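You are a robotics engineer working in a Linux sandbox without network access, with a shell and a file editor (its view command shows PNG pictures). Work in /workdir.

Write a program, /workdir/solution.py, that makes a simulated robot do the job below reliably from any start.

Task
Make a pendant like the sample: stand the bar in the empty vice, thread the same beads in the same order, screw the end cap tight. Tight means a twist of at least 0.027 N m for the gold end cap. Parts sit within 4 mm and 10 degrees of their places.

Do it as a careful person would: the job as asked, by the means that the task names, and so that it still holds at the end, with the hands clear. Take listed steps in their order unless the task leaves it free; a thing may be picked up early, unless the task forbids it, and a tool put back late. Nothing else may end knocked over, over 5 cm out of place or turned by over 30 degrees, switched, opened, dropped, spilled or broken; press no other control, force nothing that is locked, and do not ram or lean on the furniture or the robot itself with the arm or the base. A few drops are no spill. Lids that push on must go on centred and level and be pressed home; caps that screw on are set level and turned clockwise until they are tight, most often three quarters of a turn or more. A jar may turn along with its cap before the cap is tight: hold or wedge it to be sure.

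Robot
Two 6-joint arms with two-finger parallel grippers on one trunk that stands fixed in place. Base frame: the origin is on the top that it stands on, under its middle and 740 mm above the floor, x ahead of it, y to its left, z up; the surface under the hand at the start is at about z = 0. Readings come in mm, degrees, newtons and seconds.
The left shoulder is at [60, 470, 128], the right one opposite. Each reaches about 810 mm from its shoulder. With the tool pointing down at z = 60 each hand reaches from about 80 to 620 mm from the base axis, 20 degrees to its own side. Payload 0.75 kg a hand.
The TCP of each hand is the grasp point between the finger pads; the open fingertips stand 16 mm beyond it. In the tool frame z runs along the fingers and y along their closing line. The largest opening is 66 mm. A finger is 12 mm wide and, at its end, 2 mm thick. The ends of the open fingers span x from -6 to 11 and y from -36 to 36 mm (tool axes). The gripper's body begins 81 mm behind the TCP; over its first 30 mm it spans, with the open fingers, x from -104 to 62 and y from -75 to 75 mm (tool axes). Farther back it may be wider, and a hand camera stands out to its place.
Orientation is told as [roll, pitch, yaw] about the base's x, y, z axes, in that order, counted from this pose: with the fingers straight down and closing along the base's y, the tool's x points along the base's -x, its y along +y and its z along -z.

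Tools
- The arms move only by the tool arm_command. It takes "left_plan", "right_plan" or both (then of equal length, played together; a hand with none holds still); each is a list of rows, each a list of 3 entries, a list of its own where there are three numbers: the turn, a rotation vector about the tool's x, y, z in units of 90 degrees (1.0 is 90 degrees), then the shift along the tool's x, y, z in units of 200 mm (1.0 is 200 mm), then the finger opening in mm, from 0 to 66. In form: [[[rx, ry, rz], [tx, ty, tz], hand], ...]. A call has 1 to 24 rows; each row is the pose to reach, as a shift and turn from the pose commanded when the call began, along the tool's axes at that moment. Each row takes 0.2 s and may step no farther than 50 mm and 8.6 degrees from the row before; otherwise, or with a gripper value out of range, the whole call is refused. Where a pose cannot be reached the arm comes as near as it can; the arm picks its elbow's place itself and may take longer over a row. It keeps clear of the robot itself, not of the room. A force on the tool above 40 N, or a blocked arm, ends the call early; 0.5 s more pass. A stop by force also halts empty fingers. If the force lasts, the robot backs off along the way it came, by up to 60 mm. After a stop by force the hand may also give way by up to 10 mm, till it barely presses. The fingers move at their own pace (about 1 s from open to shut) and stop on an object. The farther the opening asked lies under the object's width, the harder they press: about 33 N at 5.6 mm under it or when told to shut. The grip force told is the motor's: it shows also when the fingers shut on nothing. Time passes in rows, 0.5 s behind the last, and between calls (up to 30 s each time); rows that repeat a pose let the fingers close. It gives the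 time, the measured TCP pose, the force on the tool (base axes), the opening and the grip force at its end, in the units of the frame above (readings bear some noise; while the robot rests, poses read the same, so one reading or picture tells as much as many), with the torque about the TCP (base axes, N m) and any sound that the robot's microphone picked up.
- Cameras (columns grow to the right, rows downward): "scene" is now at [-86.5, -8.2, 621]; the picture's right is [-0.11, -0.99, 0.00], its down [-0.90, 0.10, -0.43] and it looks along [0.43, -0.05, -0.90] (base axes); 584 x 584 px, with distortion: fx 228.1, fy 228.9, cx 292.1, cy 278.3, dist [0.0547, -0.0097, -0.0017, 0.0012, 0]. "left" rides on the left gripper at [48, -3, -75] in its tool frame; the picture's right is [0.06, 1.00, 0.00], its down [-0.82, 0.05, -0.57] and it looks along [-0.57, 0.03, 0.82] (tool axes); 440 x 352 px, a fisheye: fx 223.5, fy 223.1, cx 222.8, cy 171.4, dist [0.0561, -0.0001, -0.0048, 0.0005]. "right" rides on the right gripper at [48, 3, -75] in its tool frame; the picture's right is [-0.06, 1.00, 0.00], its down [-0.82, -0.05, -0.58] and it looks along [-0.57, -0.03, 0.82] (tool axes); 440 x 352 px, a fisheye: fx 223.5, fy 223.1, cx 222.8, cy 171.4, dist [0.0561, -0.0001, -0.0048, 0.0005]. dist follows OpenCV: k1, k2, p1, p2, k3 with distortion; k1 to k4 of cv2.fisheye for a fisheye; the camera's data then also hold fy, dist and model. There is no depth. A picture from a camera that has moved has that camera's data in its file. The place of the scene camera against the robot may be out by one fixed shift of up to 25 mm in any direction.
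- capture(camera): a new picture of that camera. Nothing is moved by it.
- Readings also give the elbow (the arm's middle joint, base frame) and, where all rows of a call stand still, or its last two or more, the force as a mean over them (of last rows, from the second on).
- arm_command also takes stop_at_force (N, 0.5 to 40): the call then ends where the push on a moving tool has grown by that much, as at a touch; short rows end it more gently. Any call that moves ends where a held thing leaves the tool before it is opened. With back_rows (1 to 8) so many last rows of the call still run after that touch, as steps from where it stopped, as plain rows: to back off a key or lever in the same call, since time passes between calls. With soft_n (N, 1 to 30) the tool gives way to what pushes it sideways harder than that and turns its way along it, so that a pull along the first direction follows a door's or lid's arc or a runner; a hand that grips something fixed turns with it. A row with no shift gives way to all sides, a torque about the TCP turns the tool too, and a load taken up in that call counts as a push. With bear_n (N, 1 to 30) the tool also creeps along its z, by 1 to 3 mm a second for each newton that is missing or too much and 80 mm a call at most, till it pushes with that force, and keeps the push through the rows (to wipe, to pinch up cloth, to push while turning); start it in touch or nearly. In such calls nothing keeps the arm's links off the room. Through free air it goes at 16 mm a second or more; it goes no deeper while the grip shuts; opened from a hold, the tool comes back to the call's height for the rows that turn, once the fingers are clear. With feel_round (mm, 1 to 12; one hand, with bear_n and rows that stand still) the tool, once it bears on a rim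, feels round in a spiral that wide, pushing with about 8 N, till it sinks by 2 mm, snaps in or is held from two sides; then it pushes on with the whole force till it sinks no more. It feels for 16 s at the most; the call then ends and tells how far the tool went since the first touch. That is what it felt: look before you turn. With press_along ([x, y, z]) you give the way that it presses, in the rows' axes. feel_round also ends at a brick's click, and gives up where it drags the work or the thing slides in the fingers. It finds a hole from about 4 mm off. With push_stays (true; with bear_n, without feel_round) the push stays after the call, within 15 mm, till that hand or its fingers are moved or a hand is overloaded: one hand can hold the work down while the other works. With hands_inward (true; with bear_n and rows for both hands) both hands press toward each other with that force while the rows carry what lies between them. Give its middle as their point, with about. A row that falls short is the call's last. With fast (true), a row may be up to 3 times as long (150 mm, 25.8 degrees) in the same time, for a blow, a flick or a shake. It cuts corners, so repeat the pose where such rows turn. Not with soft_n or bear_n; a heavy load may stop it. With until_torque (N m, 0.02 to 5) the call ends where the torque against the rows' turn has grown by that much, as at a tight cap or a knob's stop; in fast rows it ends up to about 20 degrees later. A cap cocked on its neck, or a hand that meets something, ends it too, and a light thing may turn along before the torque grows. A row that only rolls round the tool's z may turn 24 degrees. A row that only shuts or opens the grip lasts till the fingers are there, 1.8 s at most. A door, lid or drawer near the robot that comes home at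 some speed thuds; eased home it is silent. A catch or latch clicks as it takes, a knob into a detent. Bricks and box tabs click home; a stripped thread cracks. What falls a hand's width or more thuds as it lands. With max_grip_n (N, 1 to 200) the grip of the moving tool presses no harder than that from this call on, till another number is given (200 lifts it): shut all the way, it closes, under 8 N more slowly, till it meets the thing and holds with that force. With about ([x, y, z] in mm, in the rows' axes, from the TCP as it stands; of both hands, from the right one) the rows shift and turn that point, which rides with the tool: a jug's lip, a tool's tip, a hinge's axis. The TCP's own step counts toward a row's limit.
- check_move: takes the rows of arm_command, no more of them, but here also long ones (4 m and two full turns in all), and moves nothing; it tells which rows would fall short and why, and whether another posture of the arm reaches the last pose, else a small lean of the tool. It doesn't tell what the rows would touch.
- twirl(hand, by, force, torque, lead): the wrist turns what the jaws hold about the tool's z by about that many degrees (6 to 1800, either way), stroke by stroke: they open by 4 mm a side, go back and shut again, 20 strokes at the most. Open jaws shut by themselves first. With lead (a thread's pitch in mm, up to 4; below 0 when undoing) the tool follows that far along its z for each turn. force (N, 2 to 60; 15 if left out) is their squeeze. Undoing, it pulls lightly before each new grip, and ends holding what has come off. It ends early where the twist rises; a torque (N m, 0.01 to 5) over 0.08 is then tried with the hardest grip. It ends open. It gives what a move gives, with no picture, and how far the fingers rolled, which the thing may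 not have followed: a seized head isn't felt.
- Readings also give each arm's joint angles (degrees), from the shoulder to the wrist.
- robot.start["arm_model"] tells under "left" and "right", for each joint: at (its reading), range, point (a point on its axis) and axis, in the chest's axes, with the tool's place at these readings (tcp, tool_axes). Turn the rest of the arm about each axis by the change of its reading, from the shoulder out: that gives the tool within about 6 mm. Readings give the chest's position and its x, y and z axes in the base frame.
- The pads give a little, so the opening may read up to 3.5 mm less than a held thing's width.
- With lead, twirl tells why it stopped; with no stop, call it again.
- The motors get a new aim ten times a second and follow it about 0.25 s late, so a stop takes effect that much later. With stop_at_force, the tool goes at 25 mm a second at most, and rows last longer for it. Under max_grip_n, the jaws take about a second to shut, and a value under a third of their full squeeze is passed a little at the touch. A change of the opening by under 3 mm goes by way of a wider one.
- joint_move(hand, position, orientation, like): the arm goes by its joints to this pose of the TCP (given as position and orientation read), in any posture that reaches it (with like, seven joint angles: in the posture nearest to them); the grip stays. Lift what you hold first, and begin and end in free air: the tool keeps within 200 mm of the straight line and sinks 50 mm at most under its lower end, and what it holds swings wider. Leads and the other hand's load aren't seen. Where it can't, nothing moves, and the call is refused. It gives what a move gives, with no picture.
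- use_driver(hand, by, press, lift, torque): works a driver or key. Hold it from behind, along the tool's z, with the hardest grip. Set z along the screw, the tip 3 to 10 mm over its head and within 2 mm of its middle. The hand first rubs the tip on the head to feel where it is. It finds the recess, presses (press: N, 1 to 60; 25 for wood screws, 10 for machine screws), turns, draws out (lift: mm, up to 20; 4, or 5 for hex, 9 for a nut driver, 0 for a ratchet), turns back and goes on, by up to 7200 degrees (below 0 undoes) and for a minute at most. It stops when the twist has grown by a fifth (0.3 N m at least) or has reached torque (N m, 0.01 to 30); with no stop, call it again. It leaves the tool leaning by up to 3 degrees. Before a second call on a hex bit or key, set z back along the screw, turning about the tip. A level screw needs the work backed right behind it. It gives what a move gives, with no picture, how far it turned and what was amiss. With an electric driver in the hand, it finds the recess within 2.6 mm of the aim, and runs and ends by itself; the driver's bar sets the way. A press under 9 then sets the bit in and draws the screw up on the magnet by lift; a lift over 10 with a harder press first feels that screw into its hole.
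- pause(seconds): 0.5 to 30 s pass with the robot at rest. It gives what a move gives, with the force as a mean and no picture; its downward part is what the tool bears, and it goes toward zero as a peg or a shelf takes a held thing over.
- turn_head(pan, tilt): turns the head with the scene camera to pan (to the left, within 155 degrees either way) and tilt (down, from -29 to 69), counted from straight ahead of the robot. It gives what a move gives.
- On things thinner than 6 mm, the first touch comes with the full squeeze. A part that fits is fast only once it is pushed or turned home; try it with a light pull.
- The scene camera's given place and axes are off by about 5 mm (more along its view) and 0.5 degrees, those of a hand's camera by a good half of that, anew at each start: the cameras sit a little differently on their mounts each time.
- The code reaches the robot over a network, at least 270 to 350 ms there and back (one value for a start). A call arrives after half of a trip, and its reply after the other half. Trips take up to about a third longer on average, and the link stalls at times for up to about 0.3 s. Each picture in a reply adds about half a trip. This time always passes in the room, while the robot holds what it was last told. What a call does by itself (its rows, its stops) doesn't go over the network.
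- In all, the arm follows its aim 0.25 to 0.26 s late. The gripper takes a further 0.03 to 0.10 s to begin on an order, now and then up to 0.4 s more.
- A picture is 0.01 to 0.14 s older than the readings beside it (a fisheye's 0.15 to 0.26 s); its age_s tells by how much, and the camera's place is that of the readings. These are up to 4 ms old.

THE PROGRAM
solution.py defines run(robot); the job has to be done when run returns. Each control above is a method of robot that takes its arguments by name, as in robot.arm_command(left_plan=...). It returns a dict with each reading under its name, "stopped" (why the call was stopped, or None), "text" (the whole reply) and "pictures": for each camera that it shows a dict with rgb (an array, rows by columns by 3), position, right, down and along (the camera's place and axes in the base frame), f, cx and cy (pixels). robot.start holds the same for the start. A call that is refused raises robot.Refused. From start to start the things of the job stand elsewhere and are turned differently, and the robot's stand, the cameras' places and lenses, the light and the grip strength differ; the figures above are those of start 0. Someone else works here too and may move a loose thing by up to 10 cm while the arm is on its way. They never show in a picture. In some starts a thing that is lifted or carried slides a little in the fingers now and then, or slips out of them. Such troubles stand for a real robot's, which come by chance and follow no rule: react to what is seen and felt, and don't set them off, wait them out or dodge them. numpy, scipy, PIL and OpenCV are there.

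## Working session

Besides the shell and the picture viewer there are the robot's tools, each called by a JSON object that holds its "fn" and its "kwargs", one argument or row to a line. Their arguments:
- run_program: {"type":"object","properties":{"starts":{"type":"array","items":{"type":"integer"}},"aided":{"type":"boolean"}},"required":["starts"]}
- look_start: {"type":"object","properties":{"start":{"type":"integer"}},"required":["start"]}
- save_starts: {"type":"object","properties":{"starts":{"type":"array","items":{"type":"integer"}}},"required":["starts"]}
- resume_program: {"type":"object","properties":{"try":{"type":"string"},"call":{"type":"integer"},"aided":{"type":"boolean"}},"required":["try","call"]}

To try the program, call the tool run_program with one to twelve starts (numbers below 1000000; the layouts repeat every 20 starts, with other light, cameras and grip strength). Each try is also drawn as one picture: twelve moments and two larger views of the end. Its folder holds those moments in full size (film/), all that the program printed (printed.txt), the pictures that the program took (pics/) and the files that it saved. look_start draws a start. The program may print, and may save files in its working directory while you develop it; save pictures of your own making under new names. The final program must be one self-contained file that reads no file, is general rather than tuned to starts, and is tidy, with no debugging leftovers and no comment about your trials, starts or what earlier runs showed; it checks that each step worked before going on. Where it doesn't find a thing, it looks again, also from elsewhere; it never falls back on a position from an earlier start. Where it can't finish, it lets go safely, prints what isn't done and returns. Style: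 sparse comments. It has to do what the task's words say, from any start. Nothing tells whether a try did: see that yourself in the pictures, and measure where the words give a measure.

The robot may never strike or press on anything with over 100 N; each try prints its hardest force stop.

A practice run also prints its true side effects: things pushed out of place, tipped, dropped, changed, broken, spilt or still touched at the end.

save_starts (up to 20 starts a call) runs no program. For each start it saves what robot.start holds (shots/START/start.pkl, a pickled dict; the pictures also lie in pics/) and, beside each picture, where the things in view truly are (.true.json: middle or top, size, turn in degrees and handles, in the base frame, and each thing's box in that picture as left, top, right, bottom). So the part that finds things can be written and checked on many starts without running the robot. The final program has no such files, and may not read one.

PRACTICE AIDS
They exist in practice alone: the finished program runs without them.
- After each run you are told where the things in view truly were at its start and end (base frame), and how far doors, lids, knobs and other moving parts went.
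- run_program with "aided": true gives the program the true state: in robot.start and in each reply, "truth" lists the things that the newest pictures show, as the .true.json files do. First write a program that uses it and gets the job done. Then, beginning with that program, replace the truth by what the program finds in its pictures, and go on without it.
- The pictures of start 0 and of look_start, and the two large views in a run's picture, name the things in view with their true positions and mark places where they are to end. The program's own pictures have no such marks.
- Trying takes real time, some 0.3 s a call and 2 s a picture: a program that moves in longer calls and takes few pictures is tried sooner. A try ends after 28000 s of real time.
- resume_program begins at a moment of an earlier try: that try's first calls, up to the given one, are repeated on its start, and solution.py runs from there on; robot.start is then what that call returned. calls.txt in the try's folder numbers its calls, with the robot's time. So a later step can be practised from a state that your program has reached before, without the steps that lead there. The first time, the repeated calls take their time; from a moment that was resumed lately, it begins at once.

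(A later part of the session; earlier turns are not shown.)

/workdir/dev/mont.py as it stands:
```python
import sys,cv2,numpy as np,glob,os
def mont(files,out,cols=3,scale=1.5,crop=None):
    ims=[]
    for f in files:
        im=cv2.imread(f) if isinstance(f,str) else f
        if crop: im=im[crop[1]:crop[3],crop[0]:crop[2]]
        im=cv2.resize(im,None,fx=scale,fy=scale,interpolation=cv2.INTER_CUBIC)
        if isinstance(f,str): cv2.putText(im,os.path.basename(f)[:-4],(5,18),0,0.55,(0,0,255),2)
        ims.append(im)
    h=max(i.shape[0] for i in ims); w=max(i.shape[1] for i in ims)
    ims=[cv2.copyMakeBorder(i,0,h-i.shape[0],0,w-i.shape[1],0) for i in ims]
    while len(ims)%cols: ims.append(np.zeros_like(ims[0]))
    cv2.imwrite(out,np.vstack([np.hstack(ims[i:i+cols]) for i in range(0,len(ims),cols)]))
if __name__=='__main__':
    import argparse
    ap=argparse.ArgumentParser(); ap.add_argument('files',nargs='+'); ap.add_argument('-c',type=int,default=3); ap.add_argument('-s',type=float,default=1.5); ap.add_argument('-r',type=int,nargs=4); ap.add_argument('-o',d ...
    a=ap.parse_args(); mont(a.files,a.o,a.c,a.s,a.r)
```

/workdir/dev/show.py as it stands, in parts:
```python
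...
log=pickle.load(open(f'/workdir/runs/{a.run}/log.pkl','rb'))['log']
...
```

```bash
cd /workdir && cat src/e_vice.py src/f_plan.py dev/exp.py tmp/main.py dev/off.py dev/show.py dev/mk.sh
```

```text
# ---------------------------------------------------------------- the vice and the bar

VICE_RADIUS, VICE_FOOT, VICE_TOP = 30.0, 6.0, 24.0
VICE_BLOCK, SLOT = np.array([36.0, 28.0]), np.array([17.0, 4.0])
HOLDER, HOLDER_TOP = np.array([36.3, 24.3]), 26.0
# The bar from its foot up: half the tab's width, the depth in a slot, the collar's top, the rod's tip.
TAB, SEAT, COLLAR, BAR = 8.0, 12.0, 18.0, 85.0
ROD_RADIUS = 1.5


def brightness(view):
    return (view.rgb.astype(np.float32).mean(2) / 255) ** 1.5


def blueness(view):
    return (view.rgb[..., 2].astype(np.float32) / 255) ** 1.5


def fit_edges(views, model, x0, spread, reaches, image=brightness):
    """Fit parameters so that the edges of model(x, view) lie on steps in brightness.

    The model gives points, tangents, the sign of each step (0: either) and a weight (0: hidden).
    Reaches are in mm. Returns the parameters and the share of the points that met an edge.
    """
    x0 = np.array(x0, float)
    x, share = x0.copy(), 0.0
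    pictures = [cv2.GaussianBlur(image(view), (0, 0), 0.5) for view in views]
    for reach in reaches:
        sights, visible = [], 0
        for view, picture in zip(views, pictures):
            points, tangents, signs, weight = model(x, view)
            uv, normal = outline_of(view, points, tangents)
            pixels = max(1.5, reach * view.px_per_mm(points[0]))
            weight = weight * view.inside(uv, 3) * np.all(
                [sample(free_pixels(view), uv + k * normal) > 0.9 for k in (-2, 2)], axis=0)
            offset, strength = find_edges(picture, uv, normal, pixels, signs)
            use = (weight > 0) & (strength > 0.03)
            visible += (weight > 0).sum()
            sights.append((view, use, (uv + normal * offset[:, None])[use], normal[use], weight[use]))
        weights = np.concatenate([s[-1] for s in sights])
        if len(weights) < len(x) + 6:
            return x, 0.0

        def gaps(y):
            return np.concatenate([((view.project(model(y, view)[0][use]) - target) * normal).sum(1)
                                   for view, use, target, normal, _ in sights])

        def misfit(y):
            d = gaps(y) / max(0.3, reach / 6)
            return np.r_[weights * d / (1 + d * d / 2) ** 0.45, 2 * (y - x0) / spread]

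        x = least_squares(misfit, x, x_scale=np.minimum(spread, 1.0), max_nfev=10, ftol=1e-3).x
        share = (np.abs(gaps(x)) < 0.7).sum() / visible
    return x, share


def rectangle(size, z, counts):
    """Points and anticlockwise tangents on a level rectangle."""
    corners = np.array([[1, 1, 0], [-1, 1, 0], [-1, -1, 0], [1, -1, 0]]) * np.r_[size / 2, 0] + UP * z
    sides = [along_edges([(corners[k], corners[(k + 1) % 4])], counts[k % 2]) for k in range(4)]
    return [np.concatenate(part) for part in zip(*sides)]


def vice_axes(x):
    return from_rotvec([x[4], x[5], 0]) @ rot_z(x[3])


def vice_edges(x, view):
    """x: the slot's middle on the block's top, its heading, and the vice's tilt about x and y."""
    R = vice_axes(x)
    eye = R.T @ (view.pos - x[:3]) + UP * VICE_TOP
    t = np.radians(np.arange(0, 360, 9))
    out = np.c_[np.cos(t), np.sin(t), 0 * t]
    far = out @ eye < VICE_RADIUS
    rim = out * VICE_RADIUS + UP * VICE_FOOT * far[:, None]
    past = rim + (eye - rim) * ((np.linspace(VICE_FOOT, VICE_TOP, 5)[:, None] - rim[:, 2]) / (eye - rim)[:, 2])[..., None]
    hidden = (np.abs(past[..., :2]) < VICE_BLOCK / 2 + 1.5).all(-1).any(0)
    top, slot = rectangle(VICE_BLOCK, VICE_TOP, (8, 7)), rectangle(SLOT, VICE_TOP, (7, 2))
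    points, tangents = np.r_[rim, top[0], slot[0]], np.r_[np.cross(UP, out), top[1], slot[1]]
    signs = np.r_[np.full(len(rim), -1), np.zeros(len(top[0])), np.full(len(slot[0]), -1)]
    weight = np.r_[0.6 * ~hidden, np.ones(len(top[0]) + len(slot[0]))]
    return x[:3] + (points - UP * VICE_TOP) @ R.T, tangents @ R.T, signs, weight


def holder_edges(x, view):
    """x: the middle of the holder's top and its heading."""
    R = rot_z(x[3])
    eye = R.T @ (view.pos - x[:3])
    points, tangents = rectangle(HOLDER, 0.0, (9, 6))
    near = (np.cross(tangents, UP) * (eye - points)).sum(1) > 0
    points = points - UP * near[:, None] * (HOLDER_TOP - BOARD_Z)
    return x[:3] + points @ R.T, tangents @ R.T, np.full(len(points), -1), np.ones(len(points))


def nearest_views(views, point, count):
    """The views that show the point largest and unhidden."""
    def size(view):
        uv = view.project(point + 20 * np.array([[1, 0, 0], [-1, 0, 0], [0, 1, 0], [0, -1, 0]]))
        return view.px_per_mm(point) * (view.inside(uv, 4) * sample(free_pixels(view), uv)).mean() ** 2
    return sorted(views, key=size, reverse=True)[:count]


def place_vice(views, board, middle):
    """Fit a vice near `middle`: flat on the board, flat on the table, or propped on the board's edge."""
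    views = nearest_views(views, middle, 4)
    out = board.outward(middle)
    guesses = [(board.level(middle), 0.0)]
    if -6 < board.beyond(middle) < VICE_RADIUS + 4:
        slope = np.degrees(np.arctan2(BOARD_Z, VICE_RADIUS + max(board.beyond(middle), 0)))
        guesses.append((VICE_RADIUS * np.sin(np.radians(slope)), slope))
    fits = []
    for level, slope in guesses:
        tilt = slope * np.cross(UP, out)
        top = at_height(middle, level) + from_rotvec(tilt) @ UP * VICE_TOP
        spread = np.array([4, 4, 1, 20, 0.05, 0.05]) + (slope > 0) * np.array([0, 0, 1, 0, 3, 3])
        fits += [fit_edges(views, vice_edges, np.r_[top, yaw, tilt[:2]], spread, (7, 4, 2)) for yaw in range(0, 180, 30)]
    return max(fits, key=lambda fit: fit[1])


def rod_score(view, foot, tips, free):
    """How well the outline of the rod's free end fits, for each place of its tip."""
    axis = unit(tips - foot)[:, None]
    side = unit(np.cross(axis, (tips - view.pos)[:, None]))
    front = np.cross(side, axis)
    down = np.linspace(0.6, min(free, 24), 10)[:, None]
    turn = np.radians(np.arange(10, 171, 20))[:, None]
    rim, along = np.cos(turn) * side + np.sin(turn) * front, np.cos(turn) * front - np.sin(turn) * side
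    points = tips[:, None] + np.concatenate([ROD_RADIUS * side - down * axis, -ROD_RADIUS * side - down * axis,
                                             ROD_RADIUS * rim - 0.5 * axis], axis=1)
    tangents = np.concatenate([np.repeat(axis, 2 * len(down), axis=1), along], axis=1)
    return edge_score(view, *outline_of(view, points, tangents)).mean(1)


def stack_colours(views, foot, axis=UP):
    """For each mm up a pendant from its collar, the share of the views that see each colour there."""
    names = list(HUES) + ["silver"]
    heights = np.arange(0.5, BAR - COLLAR + 12)
    votes, total = np.zeros((len(heights), len(names))), np.zeros((len(heights), 1))
    for view in views:
        towards = view.pos - (foot + 35 * axis)
        front = unit(towards - axis * (towards @ axis))
        weight = (view.px_per_mm(foot + 35 * axis) * (unit(towards) @ front)) ** 4
        for turn in (-20, 0, 20):
            uv = view.project(foot + heights[:, None] * axis + 6.3 * from_rotvec(turn * axis) @ front)
            seen = view.inside(uv, 2) & (sample(free_pixels(view), uv) > 0.9)
            for k, rgb in zip(np.nonzero(seen)[0], sample(view.rgb.astype(np.float32), uv)[seen]):
                votes[k, names.index(colour_name(rgb / view.arm.white))] += weight
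                total[k] += weight
    return dict(zip(names, (votes / (total + 1e-9)).T))


def read_order(colours):
    """The beads, from the collar up, that best explain the colours below the cap."""
    best = {0: (0.0, [])}
    for top in range(1, int(BAR - COLLAR) - 2):
        options = []
        for kind in colours:
            low = top - int(shape_of(kind)[1])
            if kind != "gold" and low in best:
                options.append((best[low][0] + colours[kind][low:top].sum(), best[low][1] + [kind]))
        if options:
            best[top] = max(options)
    return max((score + colours["gold"][top:top + int(CAP[1])].sum(), order) for top, (score, order) in best.items())


# ---------------------------------------------------------------- room for the hand

SAFE_Z = 140.0
HAND_BOXES = np.array([[[-32, -77, -200], [32, 77, -79]], [[28, -22, -130], [68, 22, -62]],
                       [[-106, -27, -200], [-30, 27, -79]]], float)
TIP_CORNERS = np.array([[-1.1, 0, TIP_Z], [8.6, 0, TIP_Z]])
YAWS = np.arange(-180, 180, 15)


def pose_with(local, point, R):
    """The tool's pose that brings its point `local` to `point`."""
    return np.asarray(point, float) - R @ local, R


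def raised(pose, height):
    return pose[0] + UP * height, pose[1]


def hand_gap(pose, opening, points):
    """Roughly how far the nearest of the points is from the hand, or the hand's body from the table."""
    p, R = pose
    local = (points - p) @ R
    x, back, out = local[:, 0], TIP_Z - local[:, 2], np.abs(local[:, 1]) - opening / 2
    gaps = [np.max([-back, 0.98 * (x - 8.6 - 0.21 * back), 0.92 * (-1.1 - 0.42 * back - x), -out - opening / 2,
                    0.9 * (out - 2 - 0.49 * back), out - 30, back - 100, np.abs(x) - 32], axis=0).min()]
    for low, high in HAND_BOXES:
        gaps.append(np.maximum(low - local, local - high).max(1).min())
        gaps.append(p[2] + np.minimum(low * R[2], high * R[2]).sum() - BOARD_Z)
    return min(gaps)


def column(point, radius, low, high):
    t = np.linspace(0, 2 * np.pi, int(6 + 1.2 * radius), endpoint=False)
    rim = np.c_[np.cos(t), np.sin(t), 0 * t] * radius
    return np.concatenate([at_height(point, z) + rim for z in np.arange(high, low - 0.1, -10.0)])


TRUNK = np.r_[column(0 * UP, 55, 0, 70), column(0 * UP, 38, 80, 400),
              column((60, 470), 85, 0, 130), column((60, -470), 85, 0, 130)]


def obstacles(site, *left_out):
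    """Points on all that stands about; left_out may name "vice", "bar", "holder" and parts."""
    things = [TRUNK, column(site.sample, 40, 20, 40), column(site.sample, 9, 46, 116)]
    if "holder" not in left_out:
        things.append(site.holder[:3] + rectangle(HOLDER + 2, 0.0, (9, 6))[0] @ rot_z(site.holder[3]).T)
    if "vice" not in left_out:
        top = site.vice[2] + 6 * (norm(site.vice[4:]) > 3)
        things += [column(site.vice, VICE_RADIUS, top - 18, top - 18), column(site.vice, 23, top, top)]
    if "bar" not in left_out:
        slot = site.vice if site.bar_in_vice else site.holder
        things.append(column(slot, 9 if site.bar_in_vice else 4, slot[2], slot[2] + BAR - 5))
    for part in site.parts:
        if part not in left_out:
            things.append(column(part.middle, 7, part.middle[2] + 5, part.middle[2] + 6))
    return np.concatenate(things)


def awkwardness(arm, poses, opening, points, room=10.0):
    """A cost for working in these poses: infinite out of reach, high where the hand comes near things."""
    if not all(arm.can_reach(*pose) for pose in poses):
        return np.inf
    gap = min(hand_gap(pose, opening, points) for pose in poses)
    joints = np.array([arm.inverse(*pose) for pose in poses])
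    return (max(0.0, room - gap) ** 2 + 200 * max(0.0, 1 - gap) + np.abs(joints[:, 5]).max() ** 2 / 2000
            + max(0.0, 35 - joints[:, 2].min()) / 2)


def cheapest(options, what):
    """The choice of the (cost, choice) pair that costs least."""
    cost, choice = min(options, key=lambda option: option[0], default=(np.inf, None))
    if cost > 2000:
        raise Trouble("there is no way to " + what)
    return choice


def route(arm, pose, opening, points, hanging):
    """True poses from where the hand is to `pose`: straight if that is short and clear, else over everything."""
    start = arm.pose
    ends = [p + R @ TIPS for p, R in (start, pose)]
    direct = arm.line(*pose, 8)
    if norm((ends[1] - ends[0])[:2]) < 60 and not hanging:
        gaps = [hand_gap(step, opening, points) for step in [start] + direct]
        if min(gaps) > min(6.0, gaps[0] - 1, gaps[-1] - 1):
            return direct
    above = [raised(end, max(0.0, SAFE_Z + hanging - tips[2])) for end, tips in zip((start, pose), ends)]
    across = arm.line(*above[1], 25, start=above[0])
    gaps = [hand_gap(step, opening, TRUNK) for step in [above[0]] + across]
    if min(gaps) < min(15.0, gaps[0] - 2, gaps[-1] - 2):
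        out = [(p + unit(at_height(p, 0)) * max(0.0, 200 - norm(p[:2])), R) for p, R in above]
        across = arm.line(*out[0], 25, start=above[0]) + arm.line(*out[1], 25, start=out[0]) + arm.line(
            *above[1], 25, start=out[1])
    return arm.line(*above[0], 14) + across + arm.line(*pose, 12, start=above[1])


import pickle, sys, traceback, time
np.set_printoptions(precision=2, suppress=True, linewidth=200)
LOG = []; TRUTH = {}; STATE = {}
def conv(c):
    m = STATE.get("m", (1, 0)); z = (c[0] + 1j * c[1]) * m[0] + m[1]
    return np.array([z.real, z.imag, c[2]])
def true(name):
    return [f"{t['name'][:14]} {np.round(conv(t['centre']), 0).astype(int)} y{t['yaw']:.0f} t{t['tilt']}" for t in STATE.get("last", []) if t["name"].startswith(name)]
class Spy:
    def __init__(s, robot): s.robot = robot
    def __getattr__(s, n):
        f = getattr(s.robot, n)
        if not callable(f) or isinstance(f, type): return f
        def g(**k):
            r = f(**k); STATE["calls"] = STATE.get("calls", 0) + 1; STATE["t"] = r.get("t", STATE.get("t"))
            if n == "capture":
                STATE["last"] = r.get("truth", [])
                if "m" not in STATE:
                    for t in STATE["last"]: TRUTH[(t["name"], tuple(np.round(np.array(t["centre"]) / 30)))] = t
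            extra = [l for l in r["text"].split("\n") if ("sound" in l or "heard" in l or "reach" in l or "short" in l)]
            if r.get("stopped") or extra: print("  !!", STATE["calls"], n, r.get("stopped"), extra, where())
            return r
        return g
def where():
    return "/".join(f.name for f in traceback.extract_stack() if hasattr(Job, f.name) and f.name not in ("run", "go", "look_at", "__init__"))
_look = Arm.look
def look(self):
    v = _look(self); LOG.append((where() or "survey", self.side, v.rgb, v.q, v.width, STATE.get("last", []), STATE["calls"])); v.index = len(LOG) - 1
    return v
Arm.look = look
def after(cls, name):
    def deco(hook):
        f = getattr(cls, name)
        def g(self, *a, **k):
            r = f(self, *a, **k); hook(self, r, *a, **k); return r
        g.__name__ = name; setattr(cls, name, g)
    return deco
@after(Site, "survey")
def _(site, r):
    C = np.array([t["centre"] for t in TRUTH.values() if t["name"].endswith("bead")])
    if len(C):
        P = np.array([p.middle for p in site.parts if p.kind != "gold"][:7]); Q = C[[norm(C - p).argmin() for p in P]]
        a, b = Q[:, 0] + 1j * Q[:, 1], P[:, 0] + 1j * P[:, 1]
        STATE["m"] = np.linalg.lstsq(np.c_[a, np.ones(len(a))], b, rcond=None)[0]
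    else: STATE["m"] = (1, 0)
    print("parts", [(p.kind, int(p.strength)) for p in site.parts], "vice", site.vice)
def save(job):
    pickle.dump(dict(log=LOG, notes=STATE.get("notes"), cal=[(a.offsets, a.flex, a.cam_pos, a.cam_R, a.white) for a in job.arms], m=STATE.get("m"), start=job.robot.start,
                     board=(job.site.board.middle, job.site.board.yaw)), open("log.pkl", "wb"))
def note(kind, **k): STATE.setdefault("notes", []).append(dict(what=kind, pic=len(LOG), **k))
def run(robot):
    job = Job(Spy(robot))
    try: job.run()
    except (Trouble, Slipped): print(traceback.format_exc()[-500:])
    finally: save(job)
@after(Job, "plan_bar")
def _(j, r): print("bar plan", r[0].side, round(wrap(yaw_of(r[1]) - j.site.holder[3])), "lean", round(np.degrees(np.arccos(-r[1][2, 2]))))
@after(Job, "examine")
def _(j, r, arm, part, R): print("examine", len(LOG), arm.side[0], part.kind, part.middle, r, true(part.kind)); note("examine", kind=part.kind, middle=part.middle.copy())
@after(Job, "find_rod")
def _(j, r, *a):
    STATE["tip"] = r[0]; print("  rod", len(LOG), r[0] - j.site.vice[:3], round(r[1], 2), true("pendant")); note("rod", tip=r[0], vice=j.site.vice.copy(), stack=list(j.stack))
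@after(Job, "see_load")
def _(j, r, load, views): print("  load", load.point, round(r, 2)); STATE["load"] = load; note("load", kind=load.kind, point=load.point.copy(), axes=load.axes)
@after(Load, "check")
def _(load, r):
    w = where(); j = STATE["job"]
    if w.endswith("set_bar"):
        S = rot_z(j.site.vice[3]); e = S.T @ (load.where(np.array([TAB, 0, 0])) - j.site.vice[:3])
        if norm(e - STATE.get("e", 0)) > .01: print("  bar", e, true("pendant") if e[2] > 8 else "")
        STATE["e"] = e
    if w.endswith("enter") and STATE.get("load") is load:
        e = rot_z(yaw_of(j.work_axes)).T @ (load.where(-UP * shape_of(load.kind)[1] / 2) - STATE["tip"])
        if e[2] < 6: print("    peck", e, "from", STATE["hover"])
@after(Arm, "steer")
def _(arm, r, point, local, *a):
    if "tip" in STATE: STATE["hover"] = rot_z(yaw_of(arm.pose[1])).T @ (arm.point(local) - STATE["tip"])
@after(Job, "__init__")
def _(j, r, *a): STATE["job"] = j
def close(j):
    load = j.fetch("gold"); arm = load.arm; axes = j.enter(load); foot = -UP * 6.5
    def rep(tag, r=None):
        print(tag, load.where(foot) - j.rod_foot(), arm.width, arm.reply[arm.side + "_wrist_force"], arm.reply[arm.side + "_wrist_torque"])
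        if r: print([l for l in r["text"].split("\n") if not l.startswith(("left", "right_", "chest", "head"))])
        arm.look(); print("   ", true("pendant"), true("gold"), true("bead vice"))
    rep("entered")
    arm.move(*pose_with(TIPS, at_height(j.rod_foot(), arm.point(TIPS)[2] - 2), j.work_axes), step=1); rep("centred")
    r = arm.robot.twirl(hand=arm.side, by=720, force=15, torque=0.04, lead=0.5); arm.read(r); arm.lose_aim(); rep("twirl", r)
    r = arm.robot.twirl(hand=arm.side, by=360, force=15, torque=0.06, lead=0.5); arm.read(r); arm.lose_aim(); rep("twirl", r)
    arm.opening = 28; arm.move(*raised(arm.pose, 30), step=5); rep("clear")
Job.close = close
import sys,pickle,glob,numpy as np,cv2
sys.path.insert(0,'/workdir/dev')
np.set_printoptions(precision=2,suppress=True,linewidth=200)
for f in sorted(glob.glob('/workdir/src/*.py')): exec(compile(open(f).read(),f,'exec'))
from mont import mont
class FakeRobot:
    def __init__(s,start): s.start=start
def arms_of(st):
    r=FakeRobot(pickle.load(open(f'/workdir/shots/{st}/start.pkl','rb'))); return {s:Arm(r,s) for s in ('left','right')},r
from truth import truth_of
def survey_of(st):
    d=glob.glob(f'/workdir/runs/0[01][90]_start{st}')[0]
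    start,log,last=pickle.load(open(d+'/log.pkl','rb'))
    r=FakeRobot(start); arms={s:Arm(r,s) for s in ('left','right')}
    views=[]; T={}
    for side,reply,pic,truth in log:
        arms[side].read(reply); views.append(arms[side].view_of(pic))
        for t in truth: T[(t['name'],tuple(t['centre']))]=t
    return arms,views,list(T.values())
def lab_of(run):
    D=pickle.load(open(f'/workdir/runs/{run}/log.pkl','rb'))
    r=FakeRobot(D['start']); arms={s:Arm(r,s) for s in ('left','right')}
    for a,c in zip(arms.values(),D['cal']): a.offsets,a.flex,a.cam_pos,a.cam_R,a.white=c
    views=[]
    for tag,side,rgb,q,w,truth,qs in D['log']:
        v=View(D['start']['pictures'][side]); v.rgb=rgb; v.arm,v.q,v.width,v.tag,v.truth=arms[side],q,w,tag,truth
        views.append(arms[side].place_view(v))
    def conv(c):
        z=(c[0]+1j*c[1])*D['m'][0]+D['m'][1]; return np.array([z.real,z.imag,c[2]])
    return arms,views,conv
def overlay(v,uvs,centre,half=50,s=4,cols=((0,0,255),(0,255,0),(255,0,0),(0,255,255),(255,0,255)),text=None):
    c=np.round(centre).astype(int); pad=cv2.copyMakeBorder(np.ascontiguousarray(v.rgb[...,::-1]),300,300,300,300,0)
    c=np.clip(c,-200,600)
    im=cv2.resize(pad[c[1]+300-half:c[1]+300+half,c[0]+300-half:c[0]+300+half],None,fx=s,fy=s,interpolation=cv2.INTER_CUBIC)
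    for uv,col in zip(uvs,cols*5):
        for p in np.reshape(uv,(-1,2)):
            if np.isfinite(p).all(): cv2.circle(im,tuple(np.round((p-c+half+.5)*s-.5).astype(int).tolist()),1,col,-1)
    if text: cv2.putText(im,text,(3,14),0,.45,(0,0,255),1,cv2.LINE_AA)
    return im
import sys,pickle,cv2,numpy as np,argparse
sys.path.insert(0,'/workdir/dev')
from mont import mont
ap=argparse.ArgumentParser(); ap.add_argument('run'); ap.add_argument('-t',nargs='*'); ap.add_argument('-a'); ap.add_argument('-c',type=int,default=4); ap.add_argument('-s',type=float,default=1); ap.add_argument('-r',type=int,nargs=4); ap.add_argument('-i',type=int,nargs=2)
a=ap.parse_args()
log=pickle.load(open(f'/workdir/runs/{a.run}/log.pkl','rb'))['log']
ims=[]
for k,e in enumerate(log):
    if a.t and not any(t in e[0] for t in a.t): continue
    if a.a and e[1]!=a.a: continue
    if a.i and not a.i[0]<=k<a.i[1]: continue
    im=np.ascontiguousarray(e[2][...,::-1])
    if a.r: im=im[a.r[1]:a.r[3],a.r[0]:a.r[2]]
    im=cv2.resize(im,None,fx=a.s,fy=a.s,interpolation=cv2.INTER_CUBIC)
    cv2.putText(im,f'{k} {e[0]} {e[1][0]}',(4,16),0,.55,(0,0,255),2); ims.append(im)
mont(ims,'/workdir/tmp/m.png',a.c,1)
#!/bin/bash
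cd /workdir; cat src/*.py dev/exp.py tmp/main.py > solution.py
```

```bash
cd /workdir && cat runs/019_start12/printed.txt; cat runs/019_start12/calls.txt | tail -30 | cut -c1-260; echo; cat runs/019_start5/printed.txt; echo; cat runs/019_start8/printed.txt; cat tmp/main_bar.py
```

```text
parts [('purple', 224), ('blue', 199), ('pink', 185), ('green', 174), ('orange', 168), ('teal', 124), ('silver', 113), ('gold', 103), ('silver', 97), ('silver', 44)] vice [187.43 -16.3   35.47 137.11   0.     0.  ]
The sample, from the vice up: silver, teal, purple, orange, blue, silver
bar plan left 0 lean 0
  !! 59 arm_command stopped in row 2 (left hand): the held thing left the tool; the commanded pose is now the measured one [] take_bar
Traceback (most recent call last):
  File "solution.py", line 1633, in run
    try: job.run()
         ~~~~~~~^^
  File "solution.py", line 1574, in run
    self.set_bar(self.take_bar())
                 ~~~~~~~~~~~~~^^
  File "solution.py", line 1337, in take_bar
    raise Trouble("the bar is not in its holder")
<run_path>.Trouble: the bar is not in its holder

48 128.6 s joint_move
49 134.3 s arm_command
50 135.5 s arm_command
51 135.8 s capture
52 143.2 s arm_command
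53 144.2 s joint_move
54 150.1 s arm_command
55 150.4 s capture
56 153.2 s arm_command
57 153.5 s capture
58 155.7 s arm_command
59 157.2 s arm_command
60 158.8 s arm_command
61 162.0 s arm_command
62 163.4 s arm_command
63 163.7 s capture
64 166.5 s arm_command
65 166.8 s capture
66 169.0 s arm_command
67 170.2 s arm_command
68 172.0 s arm_command
69 175.2 s arm_command
70 176.6 s arm_command
71 176.9 s capture
72 179.7 s arm_command
73 179.9 s capture
74 182.1 s arm_command
75 183.3 s arm_command
76 184.8 s arm_command
77 188.0 s arm_command

parts [('silver', 214), ('gold', 199), ('green', 174), ('purple', 174), ('orange', 174), ('pink', 163), ('blue', 124), ('teal', 99), ('silver', 74)] vice [169.25 -49.8   35.76   1.58   0.     0.  ]
The sample, from the vice up: silver, teal, purple, orange, blue, silver
bar plan left 0 lean 0
  bar [2.81 0.38 9.77] ['pendant bar [146 -65 131] y29 t1']
  bar [ 3.27 -0.56 -1.57] 
  bar [11.61 -0.68 -5.02] 
  bar [14.16 -0.78 -6.46] 
  bar [ 3.01 -0.41 12.18] ['pendant bar [170 -48  89] y-179 t9']
  bar [ 3.26 -0.38 -2.12] 
  bar [10.41 -0.72 -4.56] 
  bar [12.31 -1.47 -3.26] 
  bar [ 3.66  0.02 12.11] ['pendant bar [174 -49  90] y-179 t24']
  bar [ 3.34  0.28 -2.32] 
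  bar [10.89 -0.31 -4.95] 
  bar [12.   -0.88 -3.04] 
  bar [ 2.99 -0.55 12.7 ] ['pendant bar [175 -48  90] y-180 t26']
  bar [ 3.31 -0.63 -2.1 ] 
  bar [ 9.63 -0.65 -4.47] 
  bar [11.14 -1.21 -2.61] 
  bar [ 2.89 -0.48 11.71] ['pendant bar [175 -49  91] y-179 t26']
  bar [ 3.53 -0.3  -1.68] 
  bar [10.79 -0.66 -4.66] 
  bar [12.25 -1.08 -3.29] 
  bar [ 3.04 -0.03 11.63] ['pendant bar [175 -49  90] y-179 t26']
  bar [ 3.2   0.24 -1.62] 
  bar [11.64  0.14 -5.36] 
  bar [13.31 -0.8  -3.53] 
  bar [ 3.09 -1.1  11.71] ['pendant bar [175 -49  90] y-179 t27']
  bar [ 3.02 -1.97 -0.91] 
  bar [ 3.24 -3.34 -0.99] 
  bar [2.25 0.98 6.07] 
  bar [ 3.93 -0.47 -2.12] 
  bar [10.99 -0.67 -4.94] 
  bar [12.28 -1.15 -3.  ] 
  bar [ 2.58 -0.22 12.23] ['pendant bar [174 -49  84] y-177 t28']
  bar [ 3.86 -0.08 -1.96] 
  bar [11.26 -0.83 -5.03] 
  bar [12.77 -1.26 -3.13] 
  bar [ 2.11 -0.69 12.33] ['pendant bar [174 -50  90] y-178 t28']
  bar [ 3.1   0.45 -1.07] 
  bar [ 3.91  0.25 -1.19] 
  bar [3.73 0.64 9.96] ['pendant bar [174 -50  90] y-179 t28']
  bar [ 3.63 -2.36 -1.09] 
  bar [ 3.4  -4.02 -0.78] 
  bar [ 2.33 -0.06  6.36] 
  bar [ 2.68 -0.66 -1.23] 
  bar [10.36 -0.86 -4.84] 
  bar [11.92 -1.1  -3.05] 
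Traceback (most recent call last):
  File "solution.py", line 1633, in run
    try: job.run()
         ~~~~~~~^^
  File "solution.py", line 1574, in run
    self.set_bar(self.take_bar())
    ~~~~~~~~~~~~^^^^^^^^^^^^^^^^^
  File "solution.py", line 1388, in set_bar
    raise Trouble("the bar does not go into the vice")
<run_path>.Trouble: the bar does not go into the vice


parts [('silver', 206), ('purple', 174), ('pink', 171), ('gold', 157), ('teal', 149), ('green', 149), ('orange', 148), ('blue', 124), ('silver', 124)] vice [222.2  -39.16  35.17 124.37   0.     0.  ]
The sample, from the vice up: silver, teal, purple, orange, blue, silver
bar plan left 0 lean 0
  bar [-3.44  0.31 11.52] ['pendant bar [179 -43 133] y105 t0']
  bar [-3.11  0.11 -2.2 ] 
  bar [-7.77  0.3  -9.38] 
  bar [ -8.13  -0.18 -13.4 ] 
examine 32 r silver [237.74  83.2   16.  ] True ['silver spacer  [ 304 -229    4] y172 t0', 'silver spacer  [238  82  16] y-38 t0']
Traceback (most recent call last):
  File "solution.py", line 1633, in run
    try: job.run()
         ~~~~~~~^^
  File "solution.py", line 1577, in run
    self.thread(kind)
    ~~~~~~~~~~~^^^^^^
  File "solution.py", line 1555, in thread
    load = self.fetch(kind)
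  File "solution.py", line 1512, in fetch
    if not self.examine(arm, part, R):
           ~~~~~~~~~~~~^^^^^^^^^^^^^^
  File "solution.py", line 1615, in g
    r = f(self, *a, **k); hook(self, r, *a, **k); return r
                          ~~~~^^^^^^^^^^^^^^^^^^
  File "solution.py", line 1639, in _
    def _(j, r, arm, part, R): print("examine", len(LOG), arm.side[0], part.kind, part.middle, r, true(part.kind)); note("examine", kind=part.kind, middle=part.middle.copy())
                                                                                                                    ~~~~^^^^^^^^^^^^^^^^^^^^^^^^^^^^^^^^^^^^^^^^^^^^^^^^^^^^^^
TypeError: note() got multiple values for argument 'kind'
def over(A, p, R, opening=None, z=SAFE_Z):
    p0, R0 = A.pose; t0 = p0 + R0 @ TIPS; t1 = p + R @ TIPS
    a = pose_with(TIPS, at_height(t0, max(z, t0[2])), R0); b = pose_with(TIPS, at_height(t1, max(z, t1[2])), R)
    A.follow(A.line(*a, 12) + A.line(*b, 25, start=a), opening, hold=0)
    A.move(p, R, step=12)
def vice_fit(v, x0, loose=False):
    return fit_edges([v], vice_edges, x0, np.array([5, 5, 1.0, 5, .05, .05]), (5, 2.5, 1.2, 1.2))
def run(robot):
    L = Lab(robot); site = L.site
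    try:
        vice, vyaw, _ = L.get("bead vice")
        A = min(L.arms, key=lambda a: norm(a.shoulder - vice)); O = [a for a in L.arms if a is not A][0]
        H = np.r_[site.holder[:2], 26, site.holder_yaw]
        near = sorted(site.views, key=lambda v: norm(v.pos - site.holder))[:7]
        H, sh = fit_edges(near, holder_edges, H, np.array([5, 5, .1, 15]), (6, 3, 1.5), blueness)
        q0 = heading(H[:3] - A.shoulder); y0 = q0 + wrap(H[3] - q0, 180)
        R = tool_axes(y0); G = np.array([3.5, 0, TIP_Z]); gz = 35.0
        over(A, *pose_with(G, at_height(H, 115), R), opening=24)
        A.move(*pose_with(G, at_height(H, 62), R), step=8)
        v = L.snap(A, "holder"); H2, sh = fit_edges([v], holder_edges, H, np.array([5, 5, 1, 3]), (5, 2.5, 1.2), blueness); print("holder", H2 - H, sh); H = H2
        arrive(A, *pose_with(G, H[:3] + UP * (gz - 26), R)); L.say(A, "at", G)
        v = L.snap(A, "at")
        A.grip(0); L.say(A, "shut", G); L.snap(A, "shut", ["pendant"])
        p, R = A.pose; foot = R.T @ (H[:3] - 12 * UP - p); foot[1] = 0; print("foot in hand", foot)
        hand = R.T @ rot_z(y0)   # bar axes in the tool
        A.move(p + UP * 25, R, step=3); L.snap(A, "lift", ["pendant"])
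        V = np.r_[vice[:2], vice[2] + 12, vyaw, 0, 0]
        q0 = heading(vice - A.shoulder); y1 = q0 + wrap(vyaw - q0, 180)
        def bar_pose(local, tilt, corner=8.0):
            B = rot_z(y1) @ rot_y(tilt); Rt = B @ hand.T
            return pose_with(foot + hand @ [corner, 0, 0], V[:3] + rot_z(y1) @ local, Rt)
        over(A, *bar_pose([4, 0, 25], 8), z=165)
        V0 = V.copy()
        for trial, off in enumerate([0, 1.8, -1.8, 0]):
            A.move(*bar_pose([4, 0, 14], 8), step=5)
            v = L.snap(A, f"hover{trial}", ["pendant", "bead vice"]); V, sh = vice_fit(v, V); print("vice", V - V0, sh)
            y1 = y1 + wrap(V[3] - y1, 180)
            arrive(A, *bar_pose([4, off, 3], 8)); C = foot + hand @ [8, 0, 0]
            def rep(tag):
                print(tag, np.round(rot_z(y1).T @ (A.point(C) - V[:3]), 1), A.reply[A.side + "_wrist_force"], A.reply["stopped"] or "", [l for l in A.reply["text"].split("\n") if "sound" in l or "heard" in l])
            rep("above")
            A.follow([bar_pose([4, off, z], 8) for z in (2, 1, 0, -1, -2, -3)]); rep("touch"); L.snap(A, f"touch{trial}", ["pendant"])
            A.follow([bar_pose([4, off + y, -3], 8) for y in (.6, 1.2, 1.8, 2.4, 1.8, 1.2, .6, 0, -.6, -1.2, -1.8, -2.4, -1.8, -1.2, -.6, 0)]); rep("sweep"); L.snap(A, f"sweep{trial}", ["pendant", "bead vice"])
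            A.follow([bar_pose([x, off, -4], 8) for x in np.arange(4.5, 10.1, .5)]); rep("slide"); L.snap(A, f"slide{trial}", ["pendant", "bead vice"])
            A.follow([bar_pose([9.5, off, -4 - 4 * t], 8) for t in np.linspace(0, 1, 5)] + [bar_pose([9.5, off, -8 - 3 * t], 8 - 8 * t) for t in np.linspace(0, 1, 9)]); rep("upright")
            A.follow([bar_pose([9.5, off, z], 0) for z in (-12, -13, -14, -15, -16)]); rep("home"); L.snap(A, f"home{trial}", ["pendant", "bead vice"])
            if trial < 3:
                p, R = A.pose; A.move(p + UP * 25, R, step=2); L.snap(A, f"out{trial}", ["pendant", "bead vice"])
        A.grip(24); L.snap(A, "open", ["pendant", "bead vice"])
        p, R = A.pose; A.move(p + UP * 90, R, step=8); L.snap(A, "clear", ["pendant", "bead vice"])
    finally:
        L.save()
```

```bash
cd /workdir && python3 dev/show.py 019_start12 -t take_bar -c 3 -s 1.2
```

```text
(no output)
```

View /workdir/tmp/m.png

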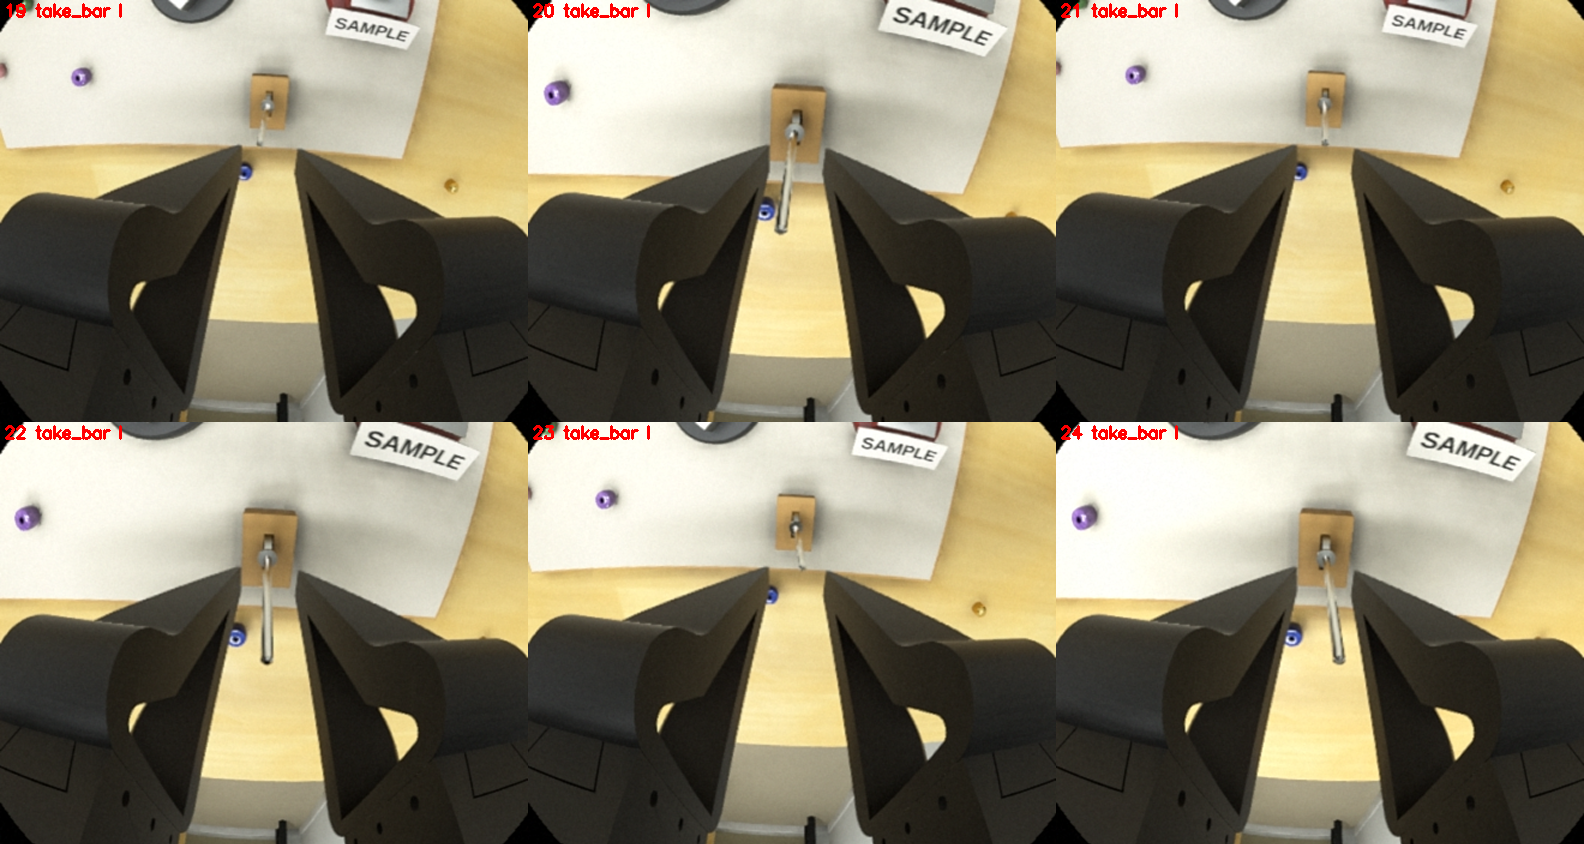

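```bash
cd /workdir && ls runs/019_start12 runs/019_start12/pics | head -40; python3 - <<'E'
import pickle
D=pickle.load(open('runs/019_start12/log.pkl','rb'))
for e in D['log']:
    if 'take_bar' in e[0]: print(e[0],e[4],e[6],[(t['name'],t['centre'],t['yaw'],t['tilt']) for t in e[5] if t['name'].startswith(('pend','bar'))])
E
```

```text
runs/019_start12:
calls.txt
film
film.png
log.pkl
pics
printed.txt
solution.py

runs/019_start12/pics:
000_left.json
000_left.png
000_right.json
000_right.png
000_scene.json
000_scene.png
007_left.json
007_left.png
010_left.json
010_left.png
012_left.json
012_left.png
015_left.json
015_left.png
017_left.json
017_left.png
020_left.json
020_left.png
022_left.json
022_left.png
028_right.json
028_right.png
031_right.json
031_right.png
033_right.json
033_right.png
036_right.json
036_right.png
038_right.json
038_right.png
take_bar 19.5 55 [('pendant bar', [269.0, 33.0, 57.0], 180.0, 2)]
take_bar 19.5 57 [('pendant bar', [269.0, 33.0, 57.0], 180.0, 2)]
take_bar 19.9 63 [('pendant bar', [268.0, 35.0, 57.0], -180.0, 0)]
take_bar 19.9 65 [('pendant bar', [268.0, 35.0, 57.0], -180.0, 0)]
take_bar 19.9 71 [('pendant bar', [268.0, 37.0, 57.0], -180.0, 2)]
take_bar 19.9 73 [('pendant bar', [268.0, 37.0, 57.0], -180.0, 2)]
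```

```bash
cd /workdir && python3 - <<'E'
import pickle
for st in (5,8):
  D=pickle.load(open(f'runs/019_start{st}/log.pkl','rb'))
  for k,e in enumerate(D['log']):
    if '_bar' in e[0]: print(st,k,e[0],e[4],e[6])
E
python3 dev/show.py 019_start5 -t set_bar -c 4 -s 2.2 -r 130 50 310 352 -i 0 25
```

```text
5 19 take_bar 19.6 56
5 20 take_bar 19.6 58
5 21 set_bar/see_vice 1.8 64
5 22 set_bar 1.8 67
5 23 set_bar 1.8 74
5 24 set_bar 1.8 81
5 25 set_bar 1.8 91
5 26 set_bar 1.8 98
5 27 set_bar 1.8 109
5 28 set_bar 1.8 117
5 29 set_bar 1.8 127
5 30 set_bar 1.8 138
5 31 set_bar 1.8 149
5 32 set_bar 1.8 158
5 33 set_bar 1.8 168
8 19 take_bar 20.7 56
8 20 take_bar 20.7 58
8 21 take_bar 19.9 64
8 22 take_bar 19.9 66
8 23 set_bar/see_vice 1.6 72
8 24 set_bar/see_vice/seek_vice/look_about 1.6 74
8 25 set_bar/see_vice/seek_vice/look_about 1.6 76
8 26 set_bar/see_vice/seek_vice/look_about 1.6 78
8 27 set_bar/see_vice/seek_vice/look_about 1.6 80
8 28 set_bar/see_vice 1.6 82
8 29 set_bar 1.6 84
```

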